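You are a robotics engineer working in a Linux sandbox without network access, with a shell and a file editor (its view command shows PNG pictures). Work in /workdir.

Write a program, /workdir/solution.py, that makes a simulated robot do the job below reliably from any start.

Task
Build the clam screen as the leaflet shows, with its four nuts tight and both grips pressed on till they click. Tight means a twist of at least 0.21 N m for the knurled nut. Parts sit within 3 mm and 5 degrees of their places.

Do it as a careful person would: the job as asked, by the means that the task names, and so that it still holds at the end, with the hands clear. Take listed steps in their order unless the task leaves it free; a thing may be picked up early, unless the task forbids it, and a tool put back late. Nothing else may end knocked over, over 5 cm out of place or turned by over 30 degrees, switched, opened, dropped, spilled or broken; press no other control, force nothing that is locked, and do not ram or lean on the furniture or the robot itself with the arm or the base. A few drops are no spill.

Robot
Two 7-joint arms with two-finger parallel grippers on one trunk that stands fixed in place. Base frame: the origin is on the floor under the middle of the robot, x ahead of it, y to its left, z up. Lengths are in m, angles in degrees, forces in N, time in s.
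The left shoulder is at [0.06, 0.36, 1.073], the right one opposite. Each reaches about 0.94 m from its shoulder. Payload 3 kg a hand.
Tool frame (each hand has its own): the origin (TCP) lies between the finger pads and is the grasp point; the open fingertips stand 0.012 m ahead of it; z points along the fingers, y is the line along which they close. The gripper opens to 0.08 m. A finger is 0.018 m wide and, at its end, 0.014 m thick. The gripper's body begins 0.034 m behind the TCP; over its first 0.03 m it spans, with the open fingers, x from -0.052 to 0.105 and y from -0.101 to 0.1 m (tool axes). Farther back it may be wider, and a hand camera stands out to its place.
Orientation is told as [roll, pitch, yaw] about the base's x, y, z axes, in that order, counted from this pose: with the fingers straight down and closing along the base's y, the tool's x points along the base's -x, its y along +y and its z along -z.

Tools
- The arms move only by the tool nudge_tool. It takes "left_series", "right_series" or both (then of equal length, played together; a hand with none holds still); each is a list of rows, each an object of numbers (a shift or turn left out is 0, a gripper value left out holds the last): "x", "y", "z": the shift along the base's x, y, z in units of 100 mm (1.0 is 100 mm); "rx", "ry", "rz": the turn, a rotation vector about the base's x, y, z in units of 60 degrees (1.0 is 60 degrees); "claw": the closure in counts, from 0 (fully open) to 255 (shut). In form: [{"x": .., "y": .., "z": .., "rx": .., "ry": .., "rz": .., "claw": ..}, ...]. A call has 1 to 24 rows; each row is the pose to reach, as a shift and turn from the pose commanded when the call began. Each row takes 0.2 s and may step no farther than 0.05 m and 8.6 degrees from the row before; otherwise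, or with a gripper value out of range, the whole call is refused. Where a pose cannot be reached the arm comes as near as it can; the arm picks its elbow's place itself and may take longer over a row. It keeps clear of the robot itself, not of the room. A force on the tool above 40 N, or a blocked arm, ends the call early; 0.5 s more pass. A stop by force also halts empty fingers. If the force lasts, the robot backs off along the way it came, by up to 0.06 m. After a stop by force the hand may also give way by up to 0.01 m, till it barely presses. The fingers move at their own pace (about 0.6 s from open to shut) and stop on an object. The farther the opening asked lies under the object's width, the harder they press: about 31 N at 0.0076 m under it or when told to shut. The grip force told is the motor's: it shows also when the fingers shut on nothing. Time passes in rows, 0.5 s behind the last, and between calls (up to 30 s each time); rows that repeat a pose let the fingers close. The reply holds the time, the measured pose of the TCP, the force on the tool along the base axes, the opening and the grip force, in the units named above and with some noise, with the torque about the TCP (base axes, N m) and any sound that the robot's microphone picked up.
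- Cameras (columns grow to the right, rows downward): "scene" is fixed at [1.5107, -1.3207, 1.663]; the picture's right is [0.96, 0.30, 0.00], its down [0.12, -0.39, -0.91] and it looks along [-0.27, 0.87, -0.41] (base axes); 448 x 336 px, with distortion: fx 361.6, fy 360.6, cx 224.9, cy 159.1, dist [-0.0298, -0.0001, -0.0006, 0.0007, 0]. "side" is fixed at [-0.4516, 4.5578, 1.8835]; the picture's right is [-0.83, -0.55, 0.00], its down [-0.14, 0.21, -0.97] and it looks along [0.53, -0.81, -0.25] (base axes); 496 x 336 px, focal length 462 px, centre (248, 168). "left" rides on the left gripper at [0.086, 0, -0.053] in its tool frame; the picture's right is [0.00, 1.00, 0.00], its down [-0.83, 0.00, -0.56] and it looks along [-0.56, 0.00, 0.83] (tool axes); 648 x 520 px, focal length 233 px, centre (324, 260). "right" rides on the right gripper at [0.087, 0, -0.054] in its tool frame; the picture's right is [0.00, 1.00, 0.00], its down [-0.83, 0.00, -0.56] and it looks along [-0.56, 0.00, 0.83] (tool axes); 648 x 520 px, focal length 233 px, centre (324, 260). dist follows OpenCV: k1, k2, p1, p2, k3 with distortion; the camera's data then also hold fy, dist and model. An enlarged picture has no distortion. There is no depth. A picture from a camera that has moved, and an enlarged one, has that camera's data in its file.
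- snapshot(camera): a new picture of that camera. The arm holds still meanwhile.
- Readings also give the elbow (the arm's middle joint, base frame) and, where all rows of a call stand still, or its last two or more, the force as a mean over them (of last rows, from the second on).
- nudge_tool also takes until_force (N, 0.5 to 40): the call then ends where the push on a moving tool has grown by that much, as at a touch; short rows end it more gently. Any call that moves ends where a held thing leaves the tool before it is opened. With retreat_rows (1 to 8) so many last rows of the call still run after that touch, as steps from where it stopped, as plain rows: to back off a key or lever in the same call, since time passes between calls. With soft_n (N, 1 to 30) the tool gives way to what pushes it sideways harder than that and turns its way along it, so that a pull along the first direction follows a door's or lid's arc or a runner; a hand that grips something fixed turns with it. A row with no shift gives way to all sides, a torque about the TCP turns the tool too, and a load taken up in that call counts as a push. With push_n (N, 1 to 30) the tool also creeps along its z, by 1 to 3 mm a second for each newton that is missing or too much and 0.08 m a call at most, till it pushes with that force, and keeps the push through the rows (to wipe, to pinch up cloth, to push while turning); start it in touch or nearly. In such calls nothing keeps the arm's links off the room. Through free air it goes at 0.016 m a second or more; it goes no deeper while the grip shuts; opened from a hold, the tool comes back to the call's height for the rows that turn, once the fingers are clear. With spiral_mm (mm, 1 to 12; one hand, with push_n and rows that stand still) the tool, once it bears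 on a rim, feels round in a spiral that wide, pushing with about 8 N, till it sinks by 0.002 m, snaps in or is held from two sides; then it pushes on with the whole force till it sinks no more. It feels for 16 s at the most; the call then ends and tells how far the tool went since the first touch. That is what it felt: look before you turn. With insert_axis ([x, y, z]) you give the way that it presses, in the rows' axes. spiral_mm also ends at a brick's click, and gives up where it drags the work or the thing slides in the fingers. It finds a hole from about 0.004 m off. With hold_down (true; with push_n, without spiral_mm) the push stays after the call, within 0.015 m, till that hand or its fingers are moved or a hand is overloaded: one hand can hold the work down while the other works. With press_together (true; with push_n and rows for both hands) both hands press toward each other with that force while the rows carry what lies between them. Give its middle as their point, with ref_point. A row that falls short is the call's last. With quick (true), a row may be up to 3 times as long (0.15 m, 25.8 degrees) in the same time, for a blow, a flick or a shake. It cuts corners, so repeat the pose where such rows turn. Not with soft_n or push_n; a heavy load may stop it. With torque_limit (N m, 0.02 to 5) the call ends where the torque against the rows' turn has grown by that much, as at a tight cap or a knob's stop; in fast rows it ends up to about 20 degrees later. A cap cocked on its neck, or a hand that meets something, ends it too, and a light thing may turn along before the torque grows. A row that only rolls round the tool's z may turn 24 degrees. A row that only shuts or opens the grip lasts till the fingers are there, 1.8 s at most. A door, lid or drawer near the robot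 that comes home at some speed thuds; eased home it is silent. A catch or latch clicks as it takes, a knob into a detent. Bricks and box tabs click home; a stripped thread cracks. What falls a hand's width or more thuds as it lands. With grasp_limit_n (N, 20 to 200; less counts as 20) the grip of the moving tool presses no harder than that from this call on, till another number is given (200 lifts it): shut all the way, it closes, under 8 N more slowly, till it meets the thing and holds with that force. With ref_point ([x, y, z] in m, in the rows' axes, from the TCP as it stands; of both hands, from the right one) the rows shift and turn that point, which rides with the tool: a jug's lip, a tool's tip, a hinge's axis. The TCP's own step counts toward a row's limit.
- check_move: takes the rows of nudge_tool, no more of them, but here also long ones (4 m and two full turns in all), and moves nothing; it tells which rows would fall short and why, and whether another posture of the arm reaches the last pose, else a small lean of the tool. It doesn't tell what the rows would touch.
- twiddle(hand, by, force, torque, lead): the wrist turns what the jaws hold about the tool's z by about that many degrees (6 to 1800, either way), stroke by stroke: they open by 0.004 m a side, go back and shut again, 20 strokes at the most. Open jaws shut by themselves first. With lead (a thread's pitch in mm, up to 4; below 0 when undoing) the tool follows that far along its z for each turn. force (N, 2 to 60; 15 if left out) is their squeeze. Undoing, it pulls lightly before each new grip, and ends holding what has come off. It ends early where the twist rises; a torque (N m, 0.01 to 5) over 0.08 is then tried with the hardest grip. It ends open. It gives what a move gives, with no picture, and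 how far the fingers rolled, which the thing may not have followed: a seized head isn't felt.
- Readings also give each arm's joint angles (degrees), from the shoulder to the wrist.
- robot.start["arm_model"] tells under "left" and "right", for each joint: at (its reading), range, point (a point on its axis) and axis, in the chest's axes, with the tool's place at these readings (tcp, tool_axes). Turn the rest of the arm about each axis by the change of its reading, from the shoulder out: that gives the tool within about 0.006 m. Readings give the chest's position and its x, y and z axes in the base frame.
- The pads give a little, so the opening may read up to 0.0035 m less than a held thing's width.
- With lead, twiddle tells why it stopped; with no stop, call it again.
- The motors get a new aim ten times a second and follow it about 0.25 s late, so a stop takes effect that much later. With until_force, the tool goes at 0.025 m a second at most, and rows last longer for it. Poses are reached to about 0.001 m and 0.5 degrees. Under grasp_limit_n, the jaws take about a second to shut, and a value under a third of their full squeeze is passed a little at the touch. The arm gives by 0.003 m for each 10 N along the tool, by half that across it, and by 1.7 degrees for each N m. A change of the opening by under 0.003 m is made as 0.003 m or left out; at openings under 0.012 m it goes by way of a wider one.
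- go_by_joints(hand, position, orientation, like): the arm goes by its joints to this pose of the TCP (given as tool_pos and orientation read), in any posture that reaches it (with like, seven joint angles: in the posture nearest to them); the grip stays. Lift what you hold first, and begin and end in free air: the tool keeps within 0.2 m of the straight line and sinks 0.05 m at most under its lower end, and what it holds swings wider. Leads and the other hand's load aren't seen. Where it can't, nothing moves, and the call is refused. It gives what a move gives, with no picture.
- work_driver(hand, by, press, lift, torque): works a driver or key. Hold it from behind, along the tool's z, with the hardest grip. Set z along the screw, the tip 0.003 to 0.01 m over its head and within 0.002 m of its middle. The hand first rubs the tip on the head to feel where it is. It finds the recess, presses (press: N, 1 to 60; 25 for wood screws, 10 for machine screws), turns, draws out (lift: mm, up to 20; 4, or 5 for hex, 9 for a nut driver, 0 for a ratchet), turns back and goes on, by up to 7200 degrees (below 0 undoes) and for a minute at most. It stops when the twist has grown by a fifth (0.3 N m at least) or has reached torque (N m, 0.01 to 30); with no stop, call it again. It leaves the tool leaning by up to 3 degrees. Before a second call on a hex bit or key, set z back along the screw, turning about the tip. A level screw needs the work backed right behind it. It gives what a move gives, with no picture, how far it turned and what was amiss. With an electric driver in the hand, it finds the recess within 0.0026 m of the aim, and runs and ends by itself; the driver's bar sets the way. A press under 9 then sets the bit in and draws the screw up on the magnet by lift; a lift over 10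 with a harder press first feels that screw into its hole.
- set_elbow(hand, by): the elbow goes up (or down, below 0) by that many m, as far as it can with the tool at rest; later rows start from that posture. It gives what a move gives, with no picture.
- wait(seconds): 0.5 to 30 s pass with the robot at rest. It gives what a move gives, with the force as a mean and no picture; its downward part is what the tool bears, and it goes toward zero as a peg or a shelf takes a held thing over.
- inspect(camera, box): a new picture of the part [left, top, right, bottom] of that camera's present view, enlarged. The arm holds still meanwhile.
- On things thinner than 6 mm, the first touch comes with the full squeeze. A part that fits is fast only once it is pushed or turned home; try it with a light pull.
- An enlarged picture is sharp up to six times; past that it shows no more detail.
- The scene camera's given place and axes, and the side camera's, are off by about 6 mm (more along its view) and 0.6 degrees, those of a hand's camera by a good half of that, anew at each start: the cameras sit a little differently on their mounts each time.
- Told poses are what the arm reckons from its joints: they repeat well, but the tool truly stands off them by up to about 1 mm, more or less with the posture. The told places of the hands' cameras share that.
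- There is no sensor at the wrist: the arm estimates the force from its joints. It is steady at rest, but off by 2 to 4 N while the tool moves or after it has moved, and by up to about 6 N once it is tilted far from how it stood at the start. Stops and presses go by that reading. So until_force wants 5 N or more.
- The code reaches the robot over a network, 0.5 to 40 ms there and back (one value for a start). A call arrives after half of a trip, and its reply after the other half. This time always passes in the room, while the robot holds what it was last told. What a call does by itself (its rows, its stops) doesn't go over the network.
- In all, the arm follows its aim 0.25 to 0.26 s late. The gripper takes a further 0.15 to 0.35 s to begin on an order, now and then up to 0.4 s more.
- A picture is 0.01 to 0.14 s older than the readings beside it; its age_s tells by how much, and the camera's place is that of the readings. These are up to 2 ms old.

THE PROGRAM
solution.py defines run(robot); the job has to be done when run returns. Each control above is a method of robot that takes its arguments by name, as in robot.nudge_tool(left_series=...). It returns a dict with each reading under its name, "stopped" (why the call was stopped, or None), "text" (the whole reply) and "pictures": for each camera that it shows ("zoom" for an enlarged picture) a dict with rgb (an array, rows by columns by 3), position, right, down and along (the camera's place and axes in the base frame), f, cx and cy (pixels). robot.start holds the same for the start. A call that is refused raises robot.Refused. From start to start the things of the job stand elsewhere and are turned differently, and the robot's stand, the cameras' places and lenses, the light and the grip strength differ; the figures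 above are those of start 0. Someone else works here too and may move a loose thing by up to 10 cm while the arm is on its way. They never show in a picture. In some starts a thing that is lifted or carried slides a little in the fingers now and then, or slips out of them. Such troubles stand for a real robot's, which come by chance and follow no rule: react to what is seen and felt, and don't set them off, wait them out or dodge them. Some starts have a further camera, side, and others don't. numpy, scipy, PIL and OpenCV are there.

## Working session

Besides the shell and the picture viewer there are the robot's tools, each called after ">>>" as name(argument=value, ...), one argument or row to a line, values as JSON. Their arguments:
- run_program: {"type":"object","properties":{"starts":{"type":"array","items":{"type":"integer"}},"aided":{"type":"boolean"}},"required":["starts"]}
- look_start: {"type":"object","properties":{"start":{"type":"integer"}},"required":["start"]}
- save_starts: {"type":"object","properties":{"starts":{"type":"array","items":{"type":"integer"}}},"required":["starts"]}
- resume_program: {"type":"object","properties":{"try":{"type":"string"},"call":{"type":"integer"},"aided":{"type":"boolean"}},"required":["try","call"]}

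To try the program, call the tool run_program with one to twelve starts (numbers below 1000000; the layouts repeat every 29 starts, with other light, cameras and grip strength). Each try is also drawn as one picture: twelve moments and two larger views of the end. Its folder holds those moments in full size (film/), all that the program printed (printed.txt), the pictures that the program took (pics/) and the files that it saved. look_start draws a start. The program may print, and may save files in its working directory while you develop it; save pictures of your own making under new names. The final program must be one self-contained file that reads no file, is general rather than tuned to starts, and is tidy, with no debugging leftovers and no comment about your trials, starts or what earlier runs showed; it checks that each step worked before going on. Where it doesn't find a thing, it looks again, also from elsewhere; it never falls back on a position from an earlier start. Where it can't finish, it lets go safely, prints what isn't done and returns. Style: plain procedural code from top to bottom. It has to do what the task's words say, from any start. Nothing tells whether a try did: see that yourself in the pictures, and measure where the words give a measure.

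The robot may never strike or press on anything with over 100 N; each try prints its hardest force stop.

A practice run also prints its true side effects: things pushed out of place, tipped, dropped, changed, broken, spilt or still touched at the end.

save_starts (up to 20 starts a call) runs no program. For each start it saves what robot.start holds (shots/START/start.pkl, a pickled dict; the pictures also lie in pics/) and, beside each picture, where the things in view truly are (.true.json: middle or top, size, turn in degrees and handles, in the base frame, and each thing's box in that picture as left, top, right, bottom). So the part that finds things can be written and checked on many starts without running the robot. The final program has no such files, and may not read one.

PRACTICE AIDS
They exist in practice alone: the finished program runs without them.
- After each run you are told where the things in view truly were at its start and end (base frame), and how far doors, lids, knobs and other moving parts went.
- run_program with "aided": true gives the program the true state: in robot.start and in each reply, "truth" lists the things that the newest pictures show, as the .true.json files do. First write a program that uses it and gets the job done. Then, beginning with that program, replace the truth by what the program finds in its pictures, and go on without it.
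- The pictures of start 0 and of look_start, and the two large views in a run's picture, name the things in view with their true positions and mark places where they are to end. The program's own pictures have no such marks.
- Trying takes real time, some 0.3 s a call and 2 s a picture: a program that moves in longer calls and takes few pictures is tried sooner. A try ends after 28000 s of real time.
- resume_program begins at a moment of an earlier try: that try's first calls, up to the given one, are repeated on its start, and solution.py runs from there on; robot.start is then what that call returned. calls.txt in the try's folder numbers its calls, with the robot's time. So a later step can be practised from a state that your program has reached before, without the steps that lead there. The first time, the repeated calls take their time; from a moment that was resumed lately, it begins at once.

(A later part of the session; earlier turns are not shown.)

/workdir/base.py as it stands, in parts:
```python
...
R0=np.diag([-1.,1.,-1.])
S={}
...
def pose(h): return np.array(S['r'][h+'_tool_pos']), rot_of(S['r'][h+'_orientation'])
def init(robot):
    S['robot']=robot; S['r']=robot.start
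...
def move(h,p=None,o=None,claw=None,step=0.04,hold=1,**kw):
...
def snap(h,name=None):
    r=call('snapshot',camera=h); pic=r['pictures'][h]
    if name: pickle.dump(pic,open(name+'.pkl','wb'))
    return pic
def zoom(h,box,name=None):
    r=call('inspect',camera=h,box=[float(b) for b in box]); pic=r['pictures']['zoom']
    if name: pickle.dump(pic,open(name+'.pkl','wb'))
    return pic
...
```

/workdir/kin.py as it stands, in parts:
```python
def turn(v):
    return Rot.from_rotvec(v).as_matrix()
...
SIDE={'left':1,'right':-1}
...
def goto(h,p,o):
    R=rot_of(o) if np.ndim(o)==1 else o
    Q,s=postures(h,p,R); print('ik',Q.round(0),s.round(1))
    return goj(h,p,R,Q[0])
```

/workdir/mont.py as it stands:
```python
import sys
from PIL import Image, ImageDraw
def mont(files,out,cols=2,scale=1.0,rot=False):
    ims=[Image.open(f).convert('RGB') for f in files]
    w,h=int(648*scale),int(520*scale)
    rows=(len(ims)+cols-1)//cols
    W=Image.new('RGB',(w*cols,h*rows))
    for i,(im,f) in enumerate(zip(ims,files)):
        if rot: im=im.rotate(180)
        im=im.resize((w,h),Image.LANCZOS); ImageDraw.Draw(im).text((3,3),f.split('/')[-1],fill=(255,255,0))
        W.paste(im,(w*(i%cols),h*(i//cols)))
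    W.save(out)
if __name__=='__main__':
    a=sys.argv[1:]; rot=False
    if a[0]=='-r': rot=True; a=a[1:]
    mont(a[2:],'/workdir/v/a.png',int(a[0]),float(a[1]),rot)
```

```bash
cd /workdir/runs/006_start2; cut -c1-900 printed.txt | head -14; cd pics; ls *right.png; python3 /workdir/mont.py 2 0.9 $(ls *right.png | sed -n 2,5p)
```

```text
mv 1.6 left [0.6003, 0.4004, 1.0499] [0.0, -0.1, 0.0] F [0.1, 0.7, 0.6] T [-0.07, 0.02, -0.1] w 0.0801 0.1 q [-2.6, 0.2, -1.7, 121.6, 0.1, 58.2, -4.3] None 
ik [[ 28.  44.   0.  87.  -0.  49. -64.]] [55.3]
goj 4.2 right [0.6901, -0.03, 0.8499] [0.1, 0.1, 92.3] F [-0.6, 0.1, -0.5] T [-0.06, -0.03, 0.11] w 0.0801 0.1 q [27.7, 43.8, 0.0, 86.7, -0.1, 49.7, -64.5] None 
{'stopped': None, 'text': 'right hand would fall short: row 2, 3 (row 2: the arm is stretched; short by 0.003 m and 0.0 degrees; no clear posture reaches the last pose from here)', 'right hand would fall short': 'row 2, 3 (row 2: the arm is stretched; short by 0.003 m and 0.0 degrees; no clear posture reaches the last pose from here)', 'truth': [{'name': 'screen frame', 'centre': [0.776, 0.0, 0.749], 'size': [0.3, 0.194, 0.059], 'yaw': 92.0, 'tilt': 0, 'foot_top_z': [0.72, 0.779]}, {'name': 'notched strip', 'centre': [0.743, 0.445, 0.728], 'size': [0.296, 0.022, 0.016], 'yaw': 2.0, 'tilt': 0, 'foot_top_z': [0.72, 0.736]}, {'name': 'clamp strip', 'centre': [0.747, 0.266, 0.736], 'size': [0.296, 0.022, 0.009], 'yaw': 9.0, 'tilt': 0, 'foot_top_z': [0.732, 0.741]}, {'name': 'notched strip', 'centre': [0.739, 0.32, 0.74], 'size': [0.296, 0.022, 0.016], 'yaw': 9.0, 'tilt': 0, 'foot_top_z': [0.
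{'stopped': None, 'text': 'every row is in reach', 'every row is in reach': '', 'pictures': {}}
mv 5.9 right [0.6898, -0.003, 0.8002] [0.0, -0.2, 92.2] F [0.0, 1.6, -0.2] T [-0.3, 0.01, 0.17] w 0.0392 0.1 q [29.0, 51.1, 0.6, 81.6, -0.4, 47.2, -62.5] None 
0.0003 6.8 right [0.6898, -0.003, 0.8004] [0.0, -0.2, 92.2] F [0.0, 1.5, -0.2] T [-0.29, 0.01, 0.17] w 0.0392 0.0 q [29.0, 51.1, 0.6, 81.6, -0.4, 47.2, -62.5] None 
0.0003 7.7 right [0.6908, -0.0032, 0.8] [0.0, -0.2, 92.2] F [-0.6, 2.0, 0.8] T [-0.33, -0.1, 0.15] w 0.0392 0.1 q [29.0, 51.3, 0.6, 81.3, -0.4, 47.3, -62.5] None 
-0.0003 8.6 right [0.6896, -0.0031, 0.8002] [0.0, -0.2, 92.2] F [-0.4, 2.0, 0.8] T [-0.37, -0.12, 0.18] w 0.0392 0.1 q [29.0, 51.1, 0.6, 81.6, -0.4, 47.2, -62.5] None 
-0.0003 9.5 right [0.6897, -0.0032, 0.8001] [0.0, -0.2, 92.2] F [-0.2, 2.1, 0.7] T [-0.38, -0.09, 0.18] w 0.0392 0.0 q [29.0, 51.1, 0.6, 81.6, -0.4, 47.2, -62.5] None 
0.001 10.4 right [0.6909, -0.0033, 0.8002] [0.0, -0.2, 92.7] F [-0.6, 2.2, 0.3] T [-0.38, -0.13, 0.2] w 0.0392 0.0 q [28.9, 51.3, 0.7, 81.3, -0.5, 47.3, -63.0] None 
-0.001 11.3 right [0.6899, -0.0032, 0.8] [0.0, -0.2, 92.2] F [0.7, 1.8, 0.5] T [-0.35, -0.01, 0.12] w 0.0392 0.1 q [29.0, 51.1, 0.6, 81.6, -0.4, 47.2, -62.4] None 
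wait 12.8 right [0.6899, -0.0032, 0.8] [0.0, -0.2, 92.2] F [0.7, 1.8, 0.5] T [-0.34, -0.01, 0.12] w 0.0392 0.0 q [29.0, 51.1, 0.6, 81.6, -0.4, 47.2, -62.5] None 
mv 14.3 right [0.6898, -0.0027, 0.7347] [0.0, -0.2, 92.2] F [-0.4, -0.5, 1.1] T [0.08, -0.12, 0.11] w 0.0392 0.0 q [28.8, 58.9, 0.9, 78.0, -0.9, 43.1, -62.2] None 
000_right.png
018_right.png
022_right.png
026_right.png
030_right.png
```

View /workdir/v/a.png

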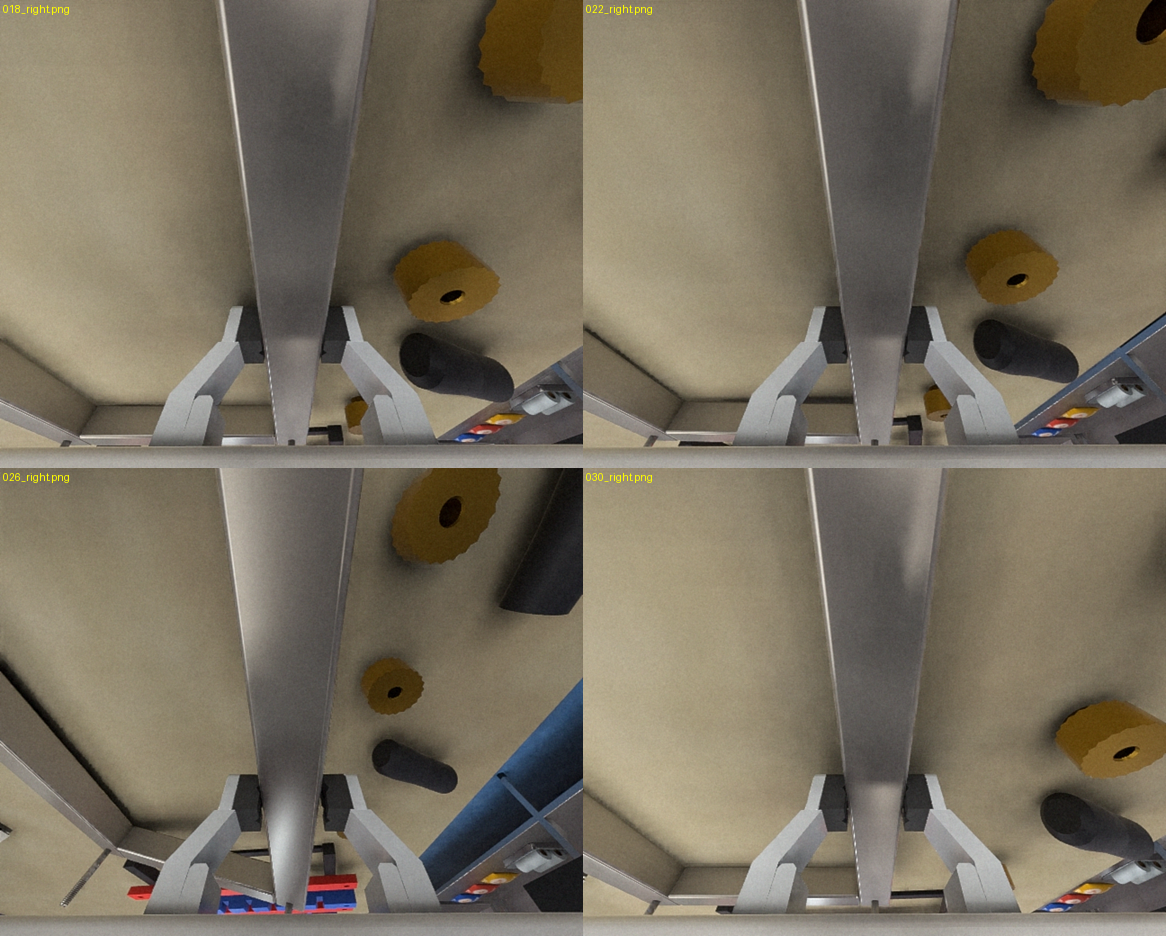

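```bash
cd /workdir; cat > e1.py <<'E'
def tool(yaw,lean=(0,0)):
    lx,ly=np.radians(lean)
    return turn([ly,-lx,0])@turn([0,0,math.radians(yaw)])@R0
LOG=[]
def rec(h,tag,boxes=()):
    p=snap(h); LOG.append((h,tag,p,S['r'][h+'_joint angles'],pose(h)))
    for b in boxes: LOG.append((h,tag+'z',zoom(h,b),S['r'][h+'_joint angles'],pose(h)))
def run(robot):
    init(robot)
    for h in('left','right'):
        s=SIDE[h]; move(h,[0.5,0.42*s,1.05],claw=0)
    for h in('left','right'):
        s=SIDE[h]
        goto(h,[0.66,0.33*s,1.03],tool(-180*s,(17,0))); rec(h,'side')
        move(h,[0.66,0.04*s,1.03],tool(-180*s,(17,0))); rec(h,'mid')
        move(h,[0.60,0.04*s,0.88],tool(-180*s)); rec(h,'c0')
        move(h,[0.60,0.04*s,0.88],tool(-90*s)); rec(h,'c1')
        move(h,[0.60,0.04*s,0.88],tool(0*s)); rec(h,'c2')
        move(h,[0.60,0.04*s,0.88],tool(70*s)); rec(h,'c3')
        move(h,[0.53,0.04*s,0.88],tool(0*s,(20,0))); rec(h,'c4')
        move(h,[0.60,0.12*s,0.87],tool(-90*s,(0,-25*s))); rec(h,'c5')
        move(h,[0.74,-0.02*s,0.89],tool(-180*s,(20,0))); rec(h,'frame')
        move(h,[0.5,0.42*s,1.05],tool(-180*s))
    pickle.dump(LOG,open('log.pkl','wb'))
E
cat base.py kin.py e1.py > solution.py
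```

```text
(no output)
```

>>> run_program(
  starts=[0,1,2,3,4,5,6,7,8,9],
  aided=true,
)

```text
start 0: the program ran to its end; ended at 65 s after 40 calls; force stops 0; side effects: none; picture: runs/007_start0/film.png
truly, at the start (base frame, m): screen frame middle [0.874, -0.042, 0.749], turned 100.0 degrees; notched strip middle [0.786, 0.16, 0.74], turned -1.0 degrees; clamp strip middle [0.787, 0.214, 0.736], turned -1.0 degrees; notched strip middle [0.787, 0.268, 0.74], turned -1.0 degrees; clamp strip middle [0.78, 0.438, 0.724], turned -151.0 degrees; screen bar middle [0.65, -0.438, 0.738], turned 19.0 degrees; screen bar middle [0.691, -0.424, 0.738], turned 19.0 degrees; screen bar middle [0.732, -0.411, 0.738], turned 19.0 degrees; screen bar middle [0.773, -0.397, 0.738], turned 19.0 degrees; screen bar middle [0.814, -0.383, 0.738], turned 19.0 degrees; screen bar middle [0.854, -0.37, 0.738], turned 19.0 degrees; screen bar middle [0.896, -0.356, 0.738], turned -161.0 degrees; hand grip middle [0.683, 0.015, 0.732], turned 91.0 degrees; hand grip middle [0.581, -0.054, 0.732], turned 36.0 degrees; knurled nut middle [0.593, 0.175, 0.729], turned -103.0 degrees; knurled nut middle [0.621, 0.025, 0.729], turned -101.0 degrees
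truly, at the end (base frame, m): screen frame middle [0.874, -0.042, 0.749], turned 100.0 degrees; notched strip middle [0.786, 0.16, 0.74], turned -1.0 degrees; clamp strip middle [0.787, 0.214, 0.736], turned -1.0 degrees; notched strip middle [0.787, 0.268, 0.74], turned -1.0 degrees; clamp strip middle [0.78, 0.438, 0.724], turned -151.0 degrees; screen bar middle [0.65, -0.438, 0.738], turned 19.0 degrees; screen bar middle [0.691, -0.424, 0.738], turned 19.0 degrees; screen bar middle [0.732, -0.411, 0.738], turned 19.0 degrees; screen bar middle [0.773, -0.397, 0.738], turned 19.0 degrees; screen bar middle [0.814, -0.383, 0.738], turned 19.0 degrees; screen bar middle [0.854, -0.37, 0.738], turned 19.0 degrees; screen bar middle [0.896, -0.356, 0.738], turned -161.0 degrees; hand grip middle [0.683, 0.015, 0.732], turned 91.0 degrees; hand grip middle [0.581, -0.054, 0.732], turned 36.0 degrees; knurled nut middle [0.593, 0.175, 0.729], turned -103.0 degrees; knurled nut middle [0.621, 0.025, 0.729], turned -101.0 degrees
0, 70.0] F [0.1, 1.1, 0.2] T [-0.04, -0.02, -0.07] w 0.0801 0.0 q [60.1, 32.1, -31.6, 109.0, 23.0, 45.3, 85.9] None 
mv 24.4 left [0.5295, 0.0399, 0.8796] [0.3, -20.1, 0.0] F [1.3, 0.2, 1.1] T [0.02, 0.05, 0.0] w 0.0801 0.0 q [68.4, 20.0, -32.7, 134.3, -9.0, 13.2, 47.3] None 
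mv 27.6 left [0.6012, 0.1217, 0.8704] [-0.2, -24.8, -90.2] F [-0.5, 1.0, 0.5] T [-0.2, -0.18, -0.07] w 0.0801 0.1 q [-26.9, 32.4, 47.0, 124.5, 2.3, 26.0, -78.2] None 
mv 31.0 left [0.7398, -0.0213, 0.8892] [0.2, 20.1, -179.8] F [0.0, 1.6, 1.5] T [-0.29, -0.05, 0.08] w 0.0801 0.1 q [8.1, 50.5, 30.1, 80.5, -48.0, 43.6, -122.2] None 
mv 34.5 left [0.4995, 0.4199, 1.0504] [0.0, 0.1, 179.8] F [-0.1, 1.4, 0.4] T [-0.01, -0.2, 0.02] w 0.0801 0.0 q [-43.5, -20.0, 34.1, 139.6, 13.2, 57.8, -198.3] None 
ik [[   3.    4.   -0.  125.   -2.   34. -176.]] [33.1]
goj 39.2 right [0.6599, -0.3295, 1.0305] [-0.2, 17.0, 179.9] F [-2.2, -2.2, 0.8] T [0.25, -0.16, 0.02] w 0.0801 0.0 q [8.8, 4.4, -5.9, 124.8, -0.5, 33.8, -176.5] None 
mv 41.8 right [0.66, -0.0404, 1.0291] [0.4, 17.1, -180.0] F [-1.3, 0.7, 0.6] T [-0.03, -0.09, 0.1] w 0.0801 0.2 q [21.4, 18.2, 8.8, 105.0, -16.7, 43.3, -139.8] None 
mv 43.5 right [0.5998, -0.0399, 0.8803] [-0.2, 0.1, 179.9] F [-1.2, 0.0, 1.0] T [-0.05, -0.12, 0.13] w 0.0801 0.1 q [18.3, 28.2, 13.1, 110.1, -8.9, 42.5, -143.5] None 
mv 46.7 right [0.6002, -0.0405, 0.8798] [-0.2, -0.2, 90.2] F [-0.7, -1.3, 0.3] T [0.15, -0.13, 0.01] w 0.0801 0.1 q [33.1, 27.6, -2.7, 110.2, 2.0, 42.1, -60.9] None 
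mv 49.8 right [0.5997, -0.0396, 0.8805] [0.1, 0.0, -0.1] F [-1.7, -0.4, 0.4] T [0.0, -0.2, 0.13] w 0.0801 0.0 q [48.2, 29.0, -18.7, 109.7, 13.3, 43.4, 22.2] None 
mv 52.4 right [0.6004, -0.0402, 0.8799] [0.3, 0.2, -70.0] F [-1.7, -0.5, -0.6] T [0.07, -0.2, 0.11] w 0.0801 0.0 q [59.8, 31.9, -31.2, 109.4, 23.1, 44.7, 85.8] None 
mv 55.1 right [0.5295, -0.0397, 0.8799] [-0.3, -20.0, 0.2] F [-1.0, -0.9, -1.1] T [0.04, -0.15, 0.18] w 0.0801 0.2 q [67.9, 19.9, -32.2, 134.4, -9.2, 13.1, 47.2] None 
mv 58.3 right [0.6008, -0.12, 0.87] [-0.1, -25.2, 89.9] F [-1.5, -1.1, -2.9] T [0.19, -0.21, -0.08] w 0.0801 0.0 q [-28.6, 33.5, 48.7, 124.8, -0.3, 25.1, -76.1] None 
mv 61.6 right [0.7398, 0.0202, 0.8894] [0.5, 20.1, -179.6] F [-1.4, -1.6, 0.5] T [-0.02, -0.2, 0.12] w 0.0801 0.0 q [7.1, 50.9, 31.6, 80.4, -49.6, 44.6, -122.0] None 
mv 65.2 right [0.4999, -0.4203, 1.051] [-0.3, 0.0, 179.4] F [-1.5, 0.1, -1.4] T [0.12, -0.22, 0.07] w 0.0801 0.0 q [-45.6, -20.4, 36.0, 139.3, 14.2, 58.3, -198.4] None

start 1: the program ran to its end; ended at 66 s after 40 calls; force stops 0; side effects: none; picture: runs/007_start1/film.png
truly, at the start (base frame, m): screen frame middle [0.854, -0.04, 0.749], turned -83.0 degrees; notched strip middle [0.806, 0.174, 0.74], turned -1.0 degrees; clamp strip middle [0.807, 0.228, 0.736], turned -1.0 degrees; notched strip middle [0.808, 0.282, 0.74], turned -1.0 degrees; clamp strip middle [0.835, 0.38, 0.732], turned -20.0 degrees; screen bar middle [0.632, -0.388, 0.738], turned 3.0 degrees; screen bar middle [0.675, -0.385, 0.738], turned 3.0 degrees; screen bar middle [0.718, -0.383, 0.738], turned 3.0 degrees; screen bar middle [0.761, -0.38, 0.738], turned 3.0 degrees; screen bar middle [0.804, -0.378, 0.738], turned 3.0 degrees;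 screen bar middle [0.846, -0.375, 0.738], turned 3.0 degrees; screen bar middle [0.891, -0.373, 0.738], turned -177.0 degrees; hand grip middle [0.607, 0.135, 0.732], turned -70.0 degrees; hand grip middle [0.686, -0.182, 0.732], turned 87.0 degrees; knurled nut middle [0.696, -0.053, 0.729], turned -97.0 degrees; knurled nut middle [0.623, -0.204, 0.729], turned -129.0 degrees
truly, at the end (base frame, m): screen frame middle [0.854, -0.04, 0.749], turned -83.0 degrees; notched strip middle [0.806, 0.174, 0.74], turned -1.0 degrees; clamp strip middle [0.807, 0.228, 0.736], turned -1.0 degrees; notched strip middle [0.808, 0.282, 0.74], turned -1.0 degrees; clamp strip middle [0.835, 0.38, 0.732], turned -20.0 degrees; screen bar middle [0.632, -0.388, 0.738], turned 3.0 degrees; screen bar middle [0.675, -0.385, 0.738], turned 3.0 degrees; screen bar middle [0.718, -0.383, 0.738], turned 3.0 degrees; screen bar middle [0.761, -0.38, 0.738], turned 3.0 degrees; screen bar middle [0.804, -0.378, 0.738], turned 3.0 degrees; screen bar middle [0.846, -0.375, 0.738], turned 3.0 degrees; screen bar middle [0.891, -0.373, 0.738], turned -177.0 degrees; hand grip middle [0.607, 0.135, 0.732], turned -70.0 degrees; hand grip middle [0.686, -0.182, 0.732], turned 87.0 degrees; knurled nut middle [0.696, -0.053, 0.729], turned -97.0 degrees; knurled nut middle [0.623, -0.204, 0.729], turned -129.0 degrees
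.3] F [-0.7, 0.8, -0.3] T [-0.21, -0.23, 0.0] w 0.0801 0.1 q [59.3, 31.8, -30.7, 109.1, 22.5, 44.9, 86.5] None 
mv 24.6 left [0.5294, 0.0408, 0.8807] [0.1, -19.9, -0.4] F [0.3, 0.3, -1.4] T [-0.11, -0.2, -0.04] w 0.0801 0.1 q [68.4, 19.8, -32.7, 134.5, -7.7, 13.0, 45.7] None 
mv 27.8 left [0.6003, 0.1201, 0.8693] [0.0, -25.1, -90.0] F [-0.3, 0.0, -2.3] T [-0.28, -0.33, 0.0] w 0.0801 0.0 q [-28.6, 33.6, 48.7, 124.7, -0.6, 25.3, -76.0] None 
mv 31.2 left [0.7399, -0.0203, 0.89] [0.1, 19.9, -180.0] F [-0.2, -0.2, -0.5] T [-0.11, -0.31, -0.07] w 0.0801 0.0 q [6.9, 51.0, 31.8, 80.3, -49.4, 44.4, -121.9] None 
mv 34.8 left [0.5002, 0.4202, 1.0501] [-0.1, 0.1, -179.6] F [0.3, 0.3, -1.2] T [-0.24, -0.22, -0.1] w 0.0801 0.0 q [-45.4, -20.2, 35.9, 139.4, 13.8, 57.9, -198.2] None 
ik [[   3.    4.   -0.  125.   -2.   34. -176.]] [33.1]
goj 39.5 right [0.66, -0.3297, 1.0304] [-0.3, 17.1, 179.8] F [-1.2, 0.9, 0.0] T [-0.33, -0.25, -0.15] w 0.0801 0.1 q [8.5, 4.4, -5.5, 124.9, -0.4, 33.6, -176.5] None 
mv 42.0 right [0.66, -0.0406, 1.03] [0.1, 16.8, -180.0] F [1.7, 2.7, 0.8] T [-0.53, 0.04, -0.08] w 0.0801 0.1 q [20.9, 18.2, 9.3, 104.9, -16.3, 43.5, -140.1] None 
mv 43.8 right [0.5999, -0.0394, 0.8798] [0.2, -0.1, -179.9] F [-0.1, 0.5, -0.6] T [-0.19, -0.03, -0.02] w 0.0801 0.1 q [18.2, 28.5, 13.3, 109.6, -9.4, 43.1, -143.2] None 
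mv 47.0 right [0.5995, -0.0398, 0.8799] [-0.1, 0.1, 90.0] F [0.4, 1.6, -1.0] T [-0.21, 0.02, -0.03] w 0.0801 0.0 q [33.0, 27.6, -2.4, 110.0, 1.4, 42.4, -60.1] None 
mv 50.2 right [0.6004, -0.04, 0.8801] [0.2, 0.0, 0.1] F [-0.5, 2.8, 0.1] T [-0.43, -0.12, -0.01] w 0.0801 0.1 q [47.7, 29.0, -18.2, 109.7, 13.0, 43.2, 22.1] None 
mv 52.8 right [0.6003, -0.0402, 0.88] [0.0, 0.3, -69.9] F [1.8, 0.6, -0.7] T [-0.11, 0.12, 0.12] w 0.0801 0.1 q [59.4, 31.8, -31.0, 109.1, 23.0, 45.1, 85.7] None 
mv 55.5 right [0.5298, -0.0404, 0.8797] [-0.3, -20.1, -0.1] F [-0.6, 3.6, 0.2] T [-0.49, -0.12, -0.17] w 0.0801 0.0 q [68.0, 19.9, -32.4, 134.3, -9.6, 13.2, 47.8] None 
mv 58.7 right [0.6003, -0.1204, 0.8698] [0.2, -25.3, 90.3] F [-0.7, 2.7, 0.7] T [-0.5, -0.09, -0.05] w 0.0801 0.0 q [-28.7, 33.6, 48.8, 124.6, 0.1, 25.7, -76.8] None 
mv 62.1 right [0.7393, 0.0207, 0.89] [0.0, 20.2, 179.7] F [0.3, 1.8, -0.1] T [-0.45, 0.06, 0.03] w 0.0801 0.0 q [7.2, 50.7, 31.4, 80.6, -49.4, 44.1, -121.4] None 
mv 65.7 right [0.5005, -0.4204, 1.0503] [-0.5, -0.1, -180.0] F [0.6, 0.5, 0.1] T [-0.17, 0.04, -0.04] w 0.0801 0.1 q [-46.2, -20.2, 36.4, 139.2, 14.5, 58.3, -199.3] None

start 2: the program ran to its end; ended at 65 s after 40 calls; force stops 0; side effects: none; picture: runs/007_start2/film.png
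truly, at the start (base frame, m): screen frame middle [0.776, 0.0, 0.749], turned 92.0 degrees; notched strip middle [0.743, 0.445, 0.728], turned 2.0 degrees; clamp strip middle [0.747, 0.266, 0.736], turned 9.0 degrees; notched strip middle [0.739, 0.32, 0.74], turned 9.0 degrees; clamp strip middle [0.731, 0.373, 0.736], turned 9.0 degrees; screen bar middle [0.651, -0.288, 0.738], turned -6.0 degrees; screen bar middle [0.693, -0.292, 0.738], turned -6.0 degrees; screen bar middle [0.736, -0.296, 0.738], turned -6.0 degrees; screen bar middle [0.779, -0.3, 0.738], turned -6.0 degrees; screen bar middle [0.822, -0.304, 0.738], turned -6.0 degrees; screen bar middle [0.865, -0.308, 0.738], turned -6.0 degrees; screen bar middle [0.909, -0.313, 0.738], turned 174.0 degrees; hand grip middle [0.604, 0.03, 0.732], turned 154.0 degrees; hand grip middle [0.591, -0.104, 0.732], turned 93.0 degrees; knurled nut middle [0.572, -0.195, 0.729], turned 60.0 degrees; knurled nut middle [0.639, -0.034, 0.729], turned 101.0 degrees
truly, at the end (base frame, m): screen frame middle [0.776, 0.0, 0.749], turned 92.0 degrees; notched strip middle [0.743, 0.445, 0.728], turned 2.0 degrees; clamp strip middle [0.747, 0.266, 0.736], turned 9.0 degrees; notched strip middle [0.739, 0.32, 0.74], turned 9.0 degrees; clamp strip middle [0.731, 0.373, 0.736], turned 9.0 degrees; screen bar middle [0.651, -0.288, 0.738], turned -6.0 degrees; screen bar middle [0.693, -0.292, 0.738], turned -6.0 degrees; screen bar middle [0.736, -0.296, 0.738], turned -6.0 degrees; screen bar middle [0.779, -0.3, 0.738], turned -6.0 degrees; screen bar middle [0.822, -0.304, 0.738], turned -6.0 degrees; screen bar middle [0.865, -0.308, 0.738], turned -6.0 degrees; screen bar middle [0.909, -0.313, 0.738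], turned 174.0 degrees; hand grip middle [0.604, 0.03, 0.732], turned 154.0 degrees; hand grip middle [0.591, -0.104, 0.732], turned 93.0 degrees; knurled nut middle [0.572, -0.195, 0.729], turned 60.0 degrees; knurled nut middle [0.639, -0.034, 0.729], turned 101.0 degrees
, 0.0, 69.9] F [0.0, 1.0, 1.2] T [-0.23, 0.02, -0.07] w 0.0801 0.2 q [59.9, 31.9, -31.3, 109.2, 22.8, 45.2, 86.0] None 
mv 24.2 left [0.5302, 0.0394, 0.8797] [-0.2, -20.0, -0.1] F [0.0, 1.4, 2.0] T [-0.16, 0.07, -0.33] w 0.0801 0.1 q [67.4, 19.8, -31.7, 134.4, -8.7, 12.7, 46.7] None 
mv 27.4 left [0.5998, 0.1206, 0.8701] [0.3, -25.2, -90.0] F [1.0, 1.1, 0.4] T [-0.14, 0.06, -0.18] w 0.0801 0.0 q [-28.7, 33.3, 48.8, 125.1, 0.0, 24.8, -76.4] None 
mv 30.7 left [0.7396, -0.0199, 0.8896] [-0.2, 20.1, 179.8] F [-0.3, 0.6, 0.7] T [-0.09, 0.14, -0.07] w 0.0801 0.2 q [7.0, 50.8, 31.5, 80.5, -49.4, 44.2, -121.9] None 
mv 34.2 left [0.5005, 0.4198, 1.0504] [-0.1, 0.3, 180.0] F [-0.1, 0.3, 0.8] T [-0.2, -0.09, -0.02] w 0.0801 0.1 q [-46.2, -20.6, 36.7, 139.5, 14.4, 57.8, -199.1] None 
ik [[   3.    4.   -0.  125.   -2.   34. -176.]] [33.1]
goj 38.9 right [0.6602, -0.33, 1.0304] [0.0, 16.8, 179.9] F [-0.3, 1.5, -1.0] T [-0.28, -0.12, 0.05] w 0.0801 0.0 q [10.3, 4.5, -7.4, 124.7, -0.5, 34.0, -176.5] None 
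mv 41.4 right [0.6595, -0.0397, 1.0295] [0.2, 17.2, -179.8] F [-0.3, 0.7, 0.0] T [0.01, 0.07, -0.03] w 0.0801 0.0 q [26.7, 17.9, 3.0, 105.4, -14.0, 42.5, -141.6] None 
mv 43.1 right [0.6002, -0.0404, 0.8804] [-0.1, 0.0, 179.8] F [0.0, 0.8, 1.2] T [-0.06, 0.09, 0.1] w 0.0801 0.1 q [24.9, 27.7, 6.0, 109.9, -4.0, 42.4, -146.7] None 
mv 46.3 right [0.5998, -0.0396, 0.8792] [0.0, -0.1, 90.0] F [-1.0, 0.6, 2.1] T [-0.08, -0.11, 0.15] w 0.0801 0.0 q [39.4, 28.1, -9.2, 109.9, 6.5, 42.5, -63.6] None 
mv 49.4 right [0.6, -0.0406, 0.8802] [-0.1, 0.0, 0.2] F [-0.8, 1.9, -0.6] T [-0.19, -0.13, -0.04] w 0.0801 0.2 q [54.0, 30.2, -24.9, 109.4, 17.6, 44.2, 19.1] None 
mv 51.9 right [0.6007, -0.04, 0.8806] [0.1, 0.0, -70.1] F [0.8, 1.1, -0.1] T [-0.15, 0.03, 0.01] w 0.0801 0.0 q [66.1, 34.4, -38.4, 108.6, 28.8, 46.9, 82.5] None 
mv 54.6 right [0.5297, -0.0394, 0.8799] [0.0, -19.7, 0.0] F [1.4, 1.0, 1.3] T [-0.14, 0.03, 0.17] w 0.0801 0.0 q [74.1, 21.4, -37.3, 134.4, 0.5, 13.0, 40.0] None 
mv 57.8 right [0.5994, -0.1208, 0.8693] [-0.1, -25.3, 90.0] F [-0.6, 0.6, 0.2] T [-0.23, 0.04, 0.06] w 0.0801 0.1 q [-20.9, 29.4, 41.7, 124.8, 12.1, 25.6, -84.9] None 
mv 61.1 right [0.7406, 0.0207, 0.8904] [0.1, 20.1, -179.7] F [-1.0, 0.3, 0.9] T [-0.07, -0.19, 0.03] w 0.0801 0.1 q [11.8, 48.9, 24.7, 80.8, -42.7, 41.8, -124.9] None 
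mv 64.6 right [0.4992, -0.4199, 1.0502] [-0.1, 0.0, 179.7] F [0.4, 2.4, -0.5] T [-0.23, 0.04, -0.03] w 0.0801 0.0 q [-32.5, -18.0, 23.7, 139.7, 8.7, 57.2, -194.3] None

start 3: the program ran to its end; ended at 66 s after 40 calls; force stops 0; side effects: none; picture: runs/007_start3/film.png
truly, at the start (base frame, m): screen frame middle [0.816, -0.131, 0.749], turned -93.0 degrees; notched strip middle [0.799, 0.095, 0.74], turned 2.0 degrees; clamp strip middle [0.798, 0.149, 0.736], turned 2.0 degrees; notched strip middle [0.796, 0.203, 0.74], turned 2.0 degrees; clamp strip middle [0.794, 0.257, 0.736], turned 2.0 degrees; screen bar middle [0.628, -0.472, 0.738], turned 13.0 degrees; screen bar middle [0.67, -0.462, 0.738], turned 13.0 degrees; screen bar middle [0.712, -0.452, 0.738], turned 13.0 degrees; screen bar middle [0.754, -0.442, 0.738], turned 13.0 degrees; screen bar middle [0.796, -0.433, 0.738], turned 13.0 degrees; screen bar middle [0.838, -0.423, 0.738], turned 13.0 degrees; screen bar middle [0.881, -0.413, 0.738], turned -167.0 degrees; hand grip middle [0.608, 0.044, 0.732], turned -111.0 degrees; hand grip middle [0.641, -0.086, 0.732], turned 18.0 degrees; knurled nut middle [0.663, 0.034, 0.729], turned -132.0 degrees; knurled nut middle [0.605, 0.164, 0.729], turned -98.0 degrees
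truly, at the end (base frame, m): screen frame middle [0.816, -0.131, 0.749], turned -93.0 degrees; notched strip middle [0.799, 0.095, 0.74], turned 2.0 degrees; clamp strip middle [0.798, 0.149, 0.736], turned 2.0 degrees; notched strip middle [0.796, 0.203, 0.74], turned 2.0 degrees; clamp strip middle [0.794, 0.257, 0.736], turned 2.0 degrees; screen bar middle [0.628, -0.472, 0.738], turned 13.0 degrees; screen bar middle [0.67, -0.462, 0.738], turned 13.0 degrees; screen bar middle [0.712, -0.452, 0.738], turned 13.0 degrees; screen bar middle [0.754, -0.442, 0.738], turned 13.0 degrees; screen bar middle [0.796, -0.433, 0.738], turned 13.0 degrees; screen bar middle [0.838, -0.423, 0.738], turned 13.0 degrees; screen bar middle [0.881, -0.413, 0.738], turned -167.0 degrees; hand grip middle [0.608, 0.044, 0.732], turned -111.0 degrees; hand grip middle [0.641, -0.086, 0.732], turned 18.0 degrees; knurled nut middle [0.663, 0.034, 0.729], turned -132.0 degrees; knurled nut middle [0.605, 0.164, 0.729], turned -98.0 degrees
-0.1, 0.1, 70.1] F [-0.9, 0.6, 0.3] T [-0.03, -0.18, -0.09] w 0.08 0.1 q [60.1, 32.0, -31.6, 109.2, 23.2, 45.0, 85.8] None 
mv 25.6 left [0.5289, 0.0401, 0.8802] [-0.1, -20.1, -0.3] F [-0.5, 0.8, -1.8] T [-0.14, -0.18, 0.03] w 0.08 0.1 q [68.0, 19.7, -32.4, 134.7, -8.8, 12.6, 46.8] None 
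mv 28.7 left [0.6004, 0.1207, 0.8707] [0.5, -25.0, -89.9] F [0.0, -0.9, 0.7] T [0.15, -0.08, -0.25] w 0.08 0.1 q [-27.9, 32.8, 48.1, 125.1, 0.7, 24.8, -76.7] None 
mv 32.0 left [0.74, -0.0208, 0.8895] [-0.5, 20.2, 179.8] F [-0.2, -0.3, -0.8] T [-0.1, -0.04, -0.03] w 0.08 0.0 q [7.8, 50.8, 30.8, 80.2, -49.1, 44.4, -121.9] None 
mv 35.6 left [0.4999, 0.4197, 1.0501] [0.2, 0.1, -180.0] F [1.2, -0.2, 0.4] T [-0.02, -0.04, -0.12] w 0.08 0.1 q [-44.6, -20.1, 35.1, 139.4, 13.7, 57.9, -198.6] None 
ik [[   3.    4.   -0.  125.   -2.   34. -176.]] [33.1]
goj 40.1 right [0.6604, -0.3298, 1.0304] [0.1, 16.8, 179.9] F [-0.8, -2.3, 0.2] T [0.12, 0.06, -0.01] w 0.08 0.1 q [0.2, 4.5, 2.9, 124.6, -2.1, 34.1, -175.3] None 
mv 42.4 right [0.6591, -0.04, 1.0293] [0.1, 17.2, -179.8] F [-0.4, -1.2, 0.8] T [0.04, 0.15, -0.17] w 0.08 0.1 q [21.1, 18.1, 9.1, 105.3, -16.6, 42.9, -139.9] None 
mv 44.1 right [0.6004, -0.0401, 0.8799] [-0.1, 0.0, -179.9] F [-0.6, -1.7, -0.4] T [0.18, -0.03, -0.05] w 0.08 0.0 q [18.1, 28.4, 13.2, 109.8, -9.1, 42.8, -143.6] None 
mv 47.3 right [0.6001, -0.0404, 0.8804] [0.1, -0.1, 89.9] F [-1.4, -0.8, -1.1] T [-0.03, -0.03, -0.07] w 0.08 0.1 q [33.1, 27.6, -2.7, 109.9, 2.0, 42.6, -60.6] None 
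mv 50.4 right [0.6, -0.0401, 0.8796] [-0.1, 0.2, -0.1] F [-0.3, -1.1, -1.4] T [-0.09, 0.07, -0.15] w 0.08 0.1 q [48.2, 29.2, -18.6, 109.4, 13.1, 43.7, 22.3] None 
mv 52.9 right [0.6004, -0.0394, 0.8803] [0.1, -0.1, -70.0] F [-0.6, -1.1, -0.5] T [0.17, -0.02, -0.06] w 0.08 0.0 q [59.9, 32.0, -31.3, 109.0, 22.7, 45.2, 86.2] None 
mv 55.7 right [0.5297, -0.0402, 0.8797] [-0.2, -20.1, 0.1] F [0.0, -0.8, -0.2] T [0.13, 0.18, -0.05] w 0.08 0.0 q [67.9, 19.8, -32.2, 134.5, -9.3, 13.0, 47.4] None 
mv 58.8 right [0.5997, -0.1203, 0.8702] [-0.1, -24.8, 90.0] F [-0.9, -3.0, 0.5] T [0.12, 0.03, -0.2] w 0.08 0.0 q [-27.4, 32.6, 47.6, 124.9, 1.3, 25.3, -77.1] None 
mv 62.1 right [0.7399, 0.0201, 0.8903] [0.3, 19.7, 179.8] F [-1.7, -1.3, -0.2] T [0.12, -0.08, -0.07] w 0.08 0.1 q [7.7, 50.7, 30.8, 80.1, -48.3, 44.6, -122.2] None 
mv 65.7 right [0.4998, -0.4198, 1.0502] [-0.2, 0.2, -179.9] F [-0.3, 0.5, -0.3] T [0.02, 0.18, -0.14] w 0.08 0.0 q [-44.8, -20.3, 35.3, 139.6, 14.0, 57.8, -198.8] None

start 4: the program ran to its end; ended at 65 s after 40 calls; force stops 0; side effects: none; picture: runs/007_start4/film.png
truly, at the start (base frame, m): screen frame middle [0.805, -0.177, 0.749], turned 10.0 degrees; notched strip middle [0.835, 0.139, 0.74], turned -4.0 degrees; clamp strip middle [0.838, 0.192, 0.736], turned -4.0 degrees; notched strip middle [0.842, 0.246, 0.74], turned -4.0 degrees; clamp strip middle [0.808, 0.36, 0.732], turned -159.0 degrees; screen bar middle [0.677, -0.418, 0.738], turned -6.0 degrees; screen bar middle [0.719, -0.423, 0.738], turned -6.0 degrees; screen bar middle [0.762, -0.428, 0.738], turned -6.0 degrees; screen bar middle [0.805, -0.433, 0.738], turned -6.0 degrees; screen bar middle [0.848, -0.438, 0.738], turned -6.0 degrees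; screen bar middle [0.89, -0.442, 0.738], turned -6.0 degrees; screen bar middle [0.934, -0.447, 0.738], turned 174.0 degrees; hand grip middle [0.596, -0.15, 0.732], turned 62.0 degrees; hand grip middle [0.623, 0.049, 0.732], turned -19.0 degrees; knurled nut middle [0.596, -0.283, 0.729], turned 119.0 degrees; knurled nut middle [0.65, 0.108, 0.729], turned 12.0 degrees
truly, at the end (base frame, m): screen frame middle [0.805, -0.177, 0.749], turned 10.0 degrees; notched strip middle [0.835, 0.139, 0.74], turned -4.0 degrees; clamp strip middle [0.838, 0.192, 0.736], turned -4.0 degrees; notched strip middle [0.842, 0.246, 0.74], turned -4.0 degrees; clamp strip middle [0.808, 0.36, 0.732], turned -159.0 degrees; screen bar middle [0.677, -0.418, 0.738], turned -6.0 degrees; screen bar middle [0.719, -0.423, 0.738], turned -6.0 degrees; screen bar middle [0.762, -0.428, 0.738], turned -6.0 degrees; screen bar middle [0.805, -0.433, 0.738], turned -6.0 degrees; screen bar middle [0.848, -0.438, 0.738], turned -6.0 degrees; screen bar middle [0.89, -0.442, 0.738], turned -6.0 degrees; screen bar middle [0.934, -0.447, 0.738], turned 174.0 degrees; hand grip middle [0.596, -0.15, 0.732], turned 62.0 degrees; hand grip middle [0.623, 0.049, 0.732], turned -19.0 degrees; knurled nut middle [0.596, -0.283, 0.729], turned 119.0 degrees; knurled nut middle [0.65, 0.108, 0.729], turned 12.0 degrees
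0.2, 3.2, -1.2] T [-0.47, -0.05, -0.15] w 0.0801 0.0 q [59.9, 32.0, -31.4, 109.1, 23.2, 45.4, 85.8] None 
mv 24.7 left [0.5295, 0.0391, 0.8795] [-0.2, -20.1, 0.0] F [-0.8, 2.2, -1.3] T [-0.28, -0.11, -0.32] w 0.0801 0.1 q [67.9, 19.9, -32.2, 134.5, -8.5, 12.6, 46.8] None 
mv 28.0 left [0.6006, 0.1206, 0.8709] [0.4, -24.9, -90.2] F [-2.9, 2.9, -2.1] T [-0.49, -0.34, -0.06] w 0.0801 0.1 q [-28.8, 33.4, 48.9, 124.9, -0.9, 25.2, -75.8] None 
mv 31.4 left [0.74, -0.0201, 0.8892] [0.0, 20.0, -179.7] F [-2.8, 3.0, 0.7] T [-0.39, -0.32, -0.37] w 0.0801 0.0 q [6.8, 51.0, 31.9, 80.3, -49.7, 44.5, -121.5] None 
mv 34.9 left [0.4996, 0.4203, 1.0506] [-0.1, 0.0, 179.9] F [-0.5, 1.4, -2.5] T [-0.24, -0.16, -0.03] w 0.0801 0.1 q [-45.8, -20.5, 36.2, 139.5, 14.0, 58.1, -198.9] None 
ik [[   3.    4.   -0.  125.   -2.   34. -176.]] [33.1]
goj 39.6 right [0.6596, -0.3297, 1.0304] [0.2, 17.1, -179.9] F [-1.7, -0.1, 0.0] T [0.09, 0.05, -0.14] w 0.0801 0.0 q [5.5, 4.4, -2.5, 125.0, -1.6, 33.6, -175.8] None 
mv 42.0 right [0.6603, -0.0401, 1.0294] [-0.3, 16.8, 179.7] F [1.9, 0.4, 0.2] T [0.2, 0.23, -0.11] w 0.0801 0.1 q [22.5, 18.1, 7.4, 105.1, -15.1, 43.0, -140.7] None 
mv 43.7 right [0.6, -0.0404, 0.8801] [0.0, 0.1, -179.9] F [-0.8, 0.5, -1.5] T [-0.04, -0.13, -0.23] w 0.0801 0.3 q [19.6, 28.1, 11.7, 109.9, -8.1, 42.7, -144.2] None 
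mv 46.9 right [0.5998, -0.0398, 0.8803] [0.3, -0.1, 90.1] F [-0.1, 0.9, -0.2] T [0.13, 0.06, -0.24] w 0.0801 0.0 q [32.6, 27.7, -2.1, 109.8, 1.8, 42.7, -60.6] None 
mv 50.1 right [0.5999, -0.0398, 0.8798] [-0.2, -0.1, -0.2] F [0.7, 0.2, 1.3] T [-0.08, 0.09, -0.38] w 0.0801 0.0 q [48.0, 29.1, -18.3, 109.6, 12.6, 43.3, 22.8] None 
mv 52.6 right [0.6003, -0.0397, 0.8801] [0.1, 0.1, -69.8] F [1.1, 2.4, 0.3] T [-0.26, 0.08, -0.2] w 0.0801 0.0 q [59.4, 31.8, -30.9, 109.1, 22.7, 45.0, 85.9] None 
mv 55.4 right [0.5293, -0.0402, 0.8798] [-0.2, -20.0, 0.1] F [0.3, 0.4, -0.9] T [0.17, 0.06, -0.12] w 0.0801 0.0 q [68.8, 20.0, -33.0, 134.4, -7.8, 13.1, 46.2] None 
mv 58.5 right [0.6008, -0.1207, 0.8704] [-0.1, -24.9, 90.0] F [-1.5, -1.1, 1.1] T [0.01, -0.12, -0.23] w 0.0801 0.1 q [-27.9, 33.0, 48.1, 124.7, 0.5, 25.4, -76.6] None 
mv 61.9 right [0.7401, 0.0203, 0.8902] [0.1, 20.0, 179.9] F [-0.1, -0.3, 0.0] T [0.04, 0.14, -0.1] w 0.0801 0.2 q [7.4, 50.8, 31.1, 80.3, -48.9, 44.3, -121.9] None 
mv 65.5 right [0.4996, -0.4198, 1.0492] [-0.1, 0.3, -179.8] F [0.9, 0.6, 0.0] T [-0.02, 0.18, -0.12] w 0.0801 0.1 q [-42.4, -19.8, 33.1, 139.8, 12.9, 57.3, -198.1] None

start 5: the program ran to its end; ended at 65 s after 40 calls; force stops 0; side effects: none; picture: runs/007_start5/film.png
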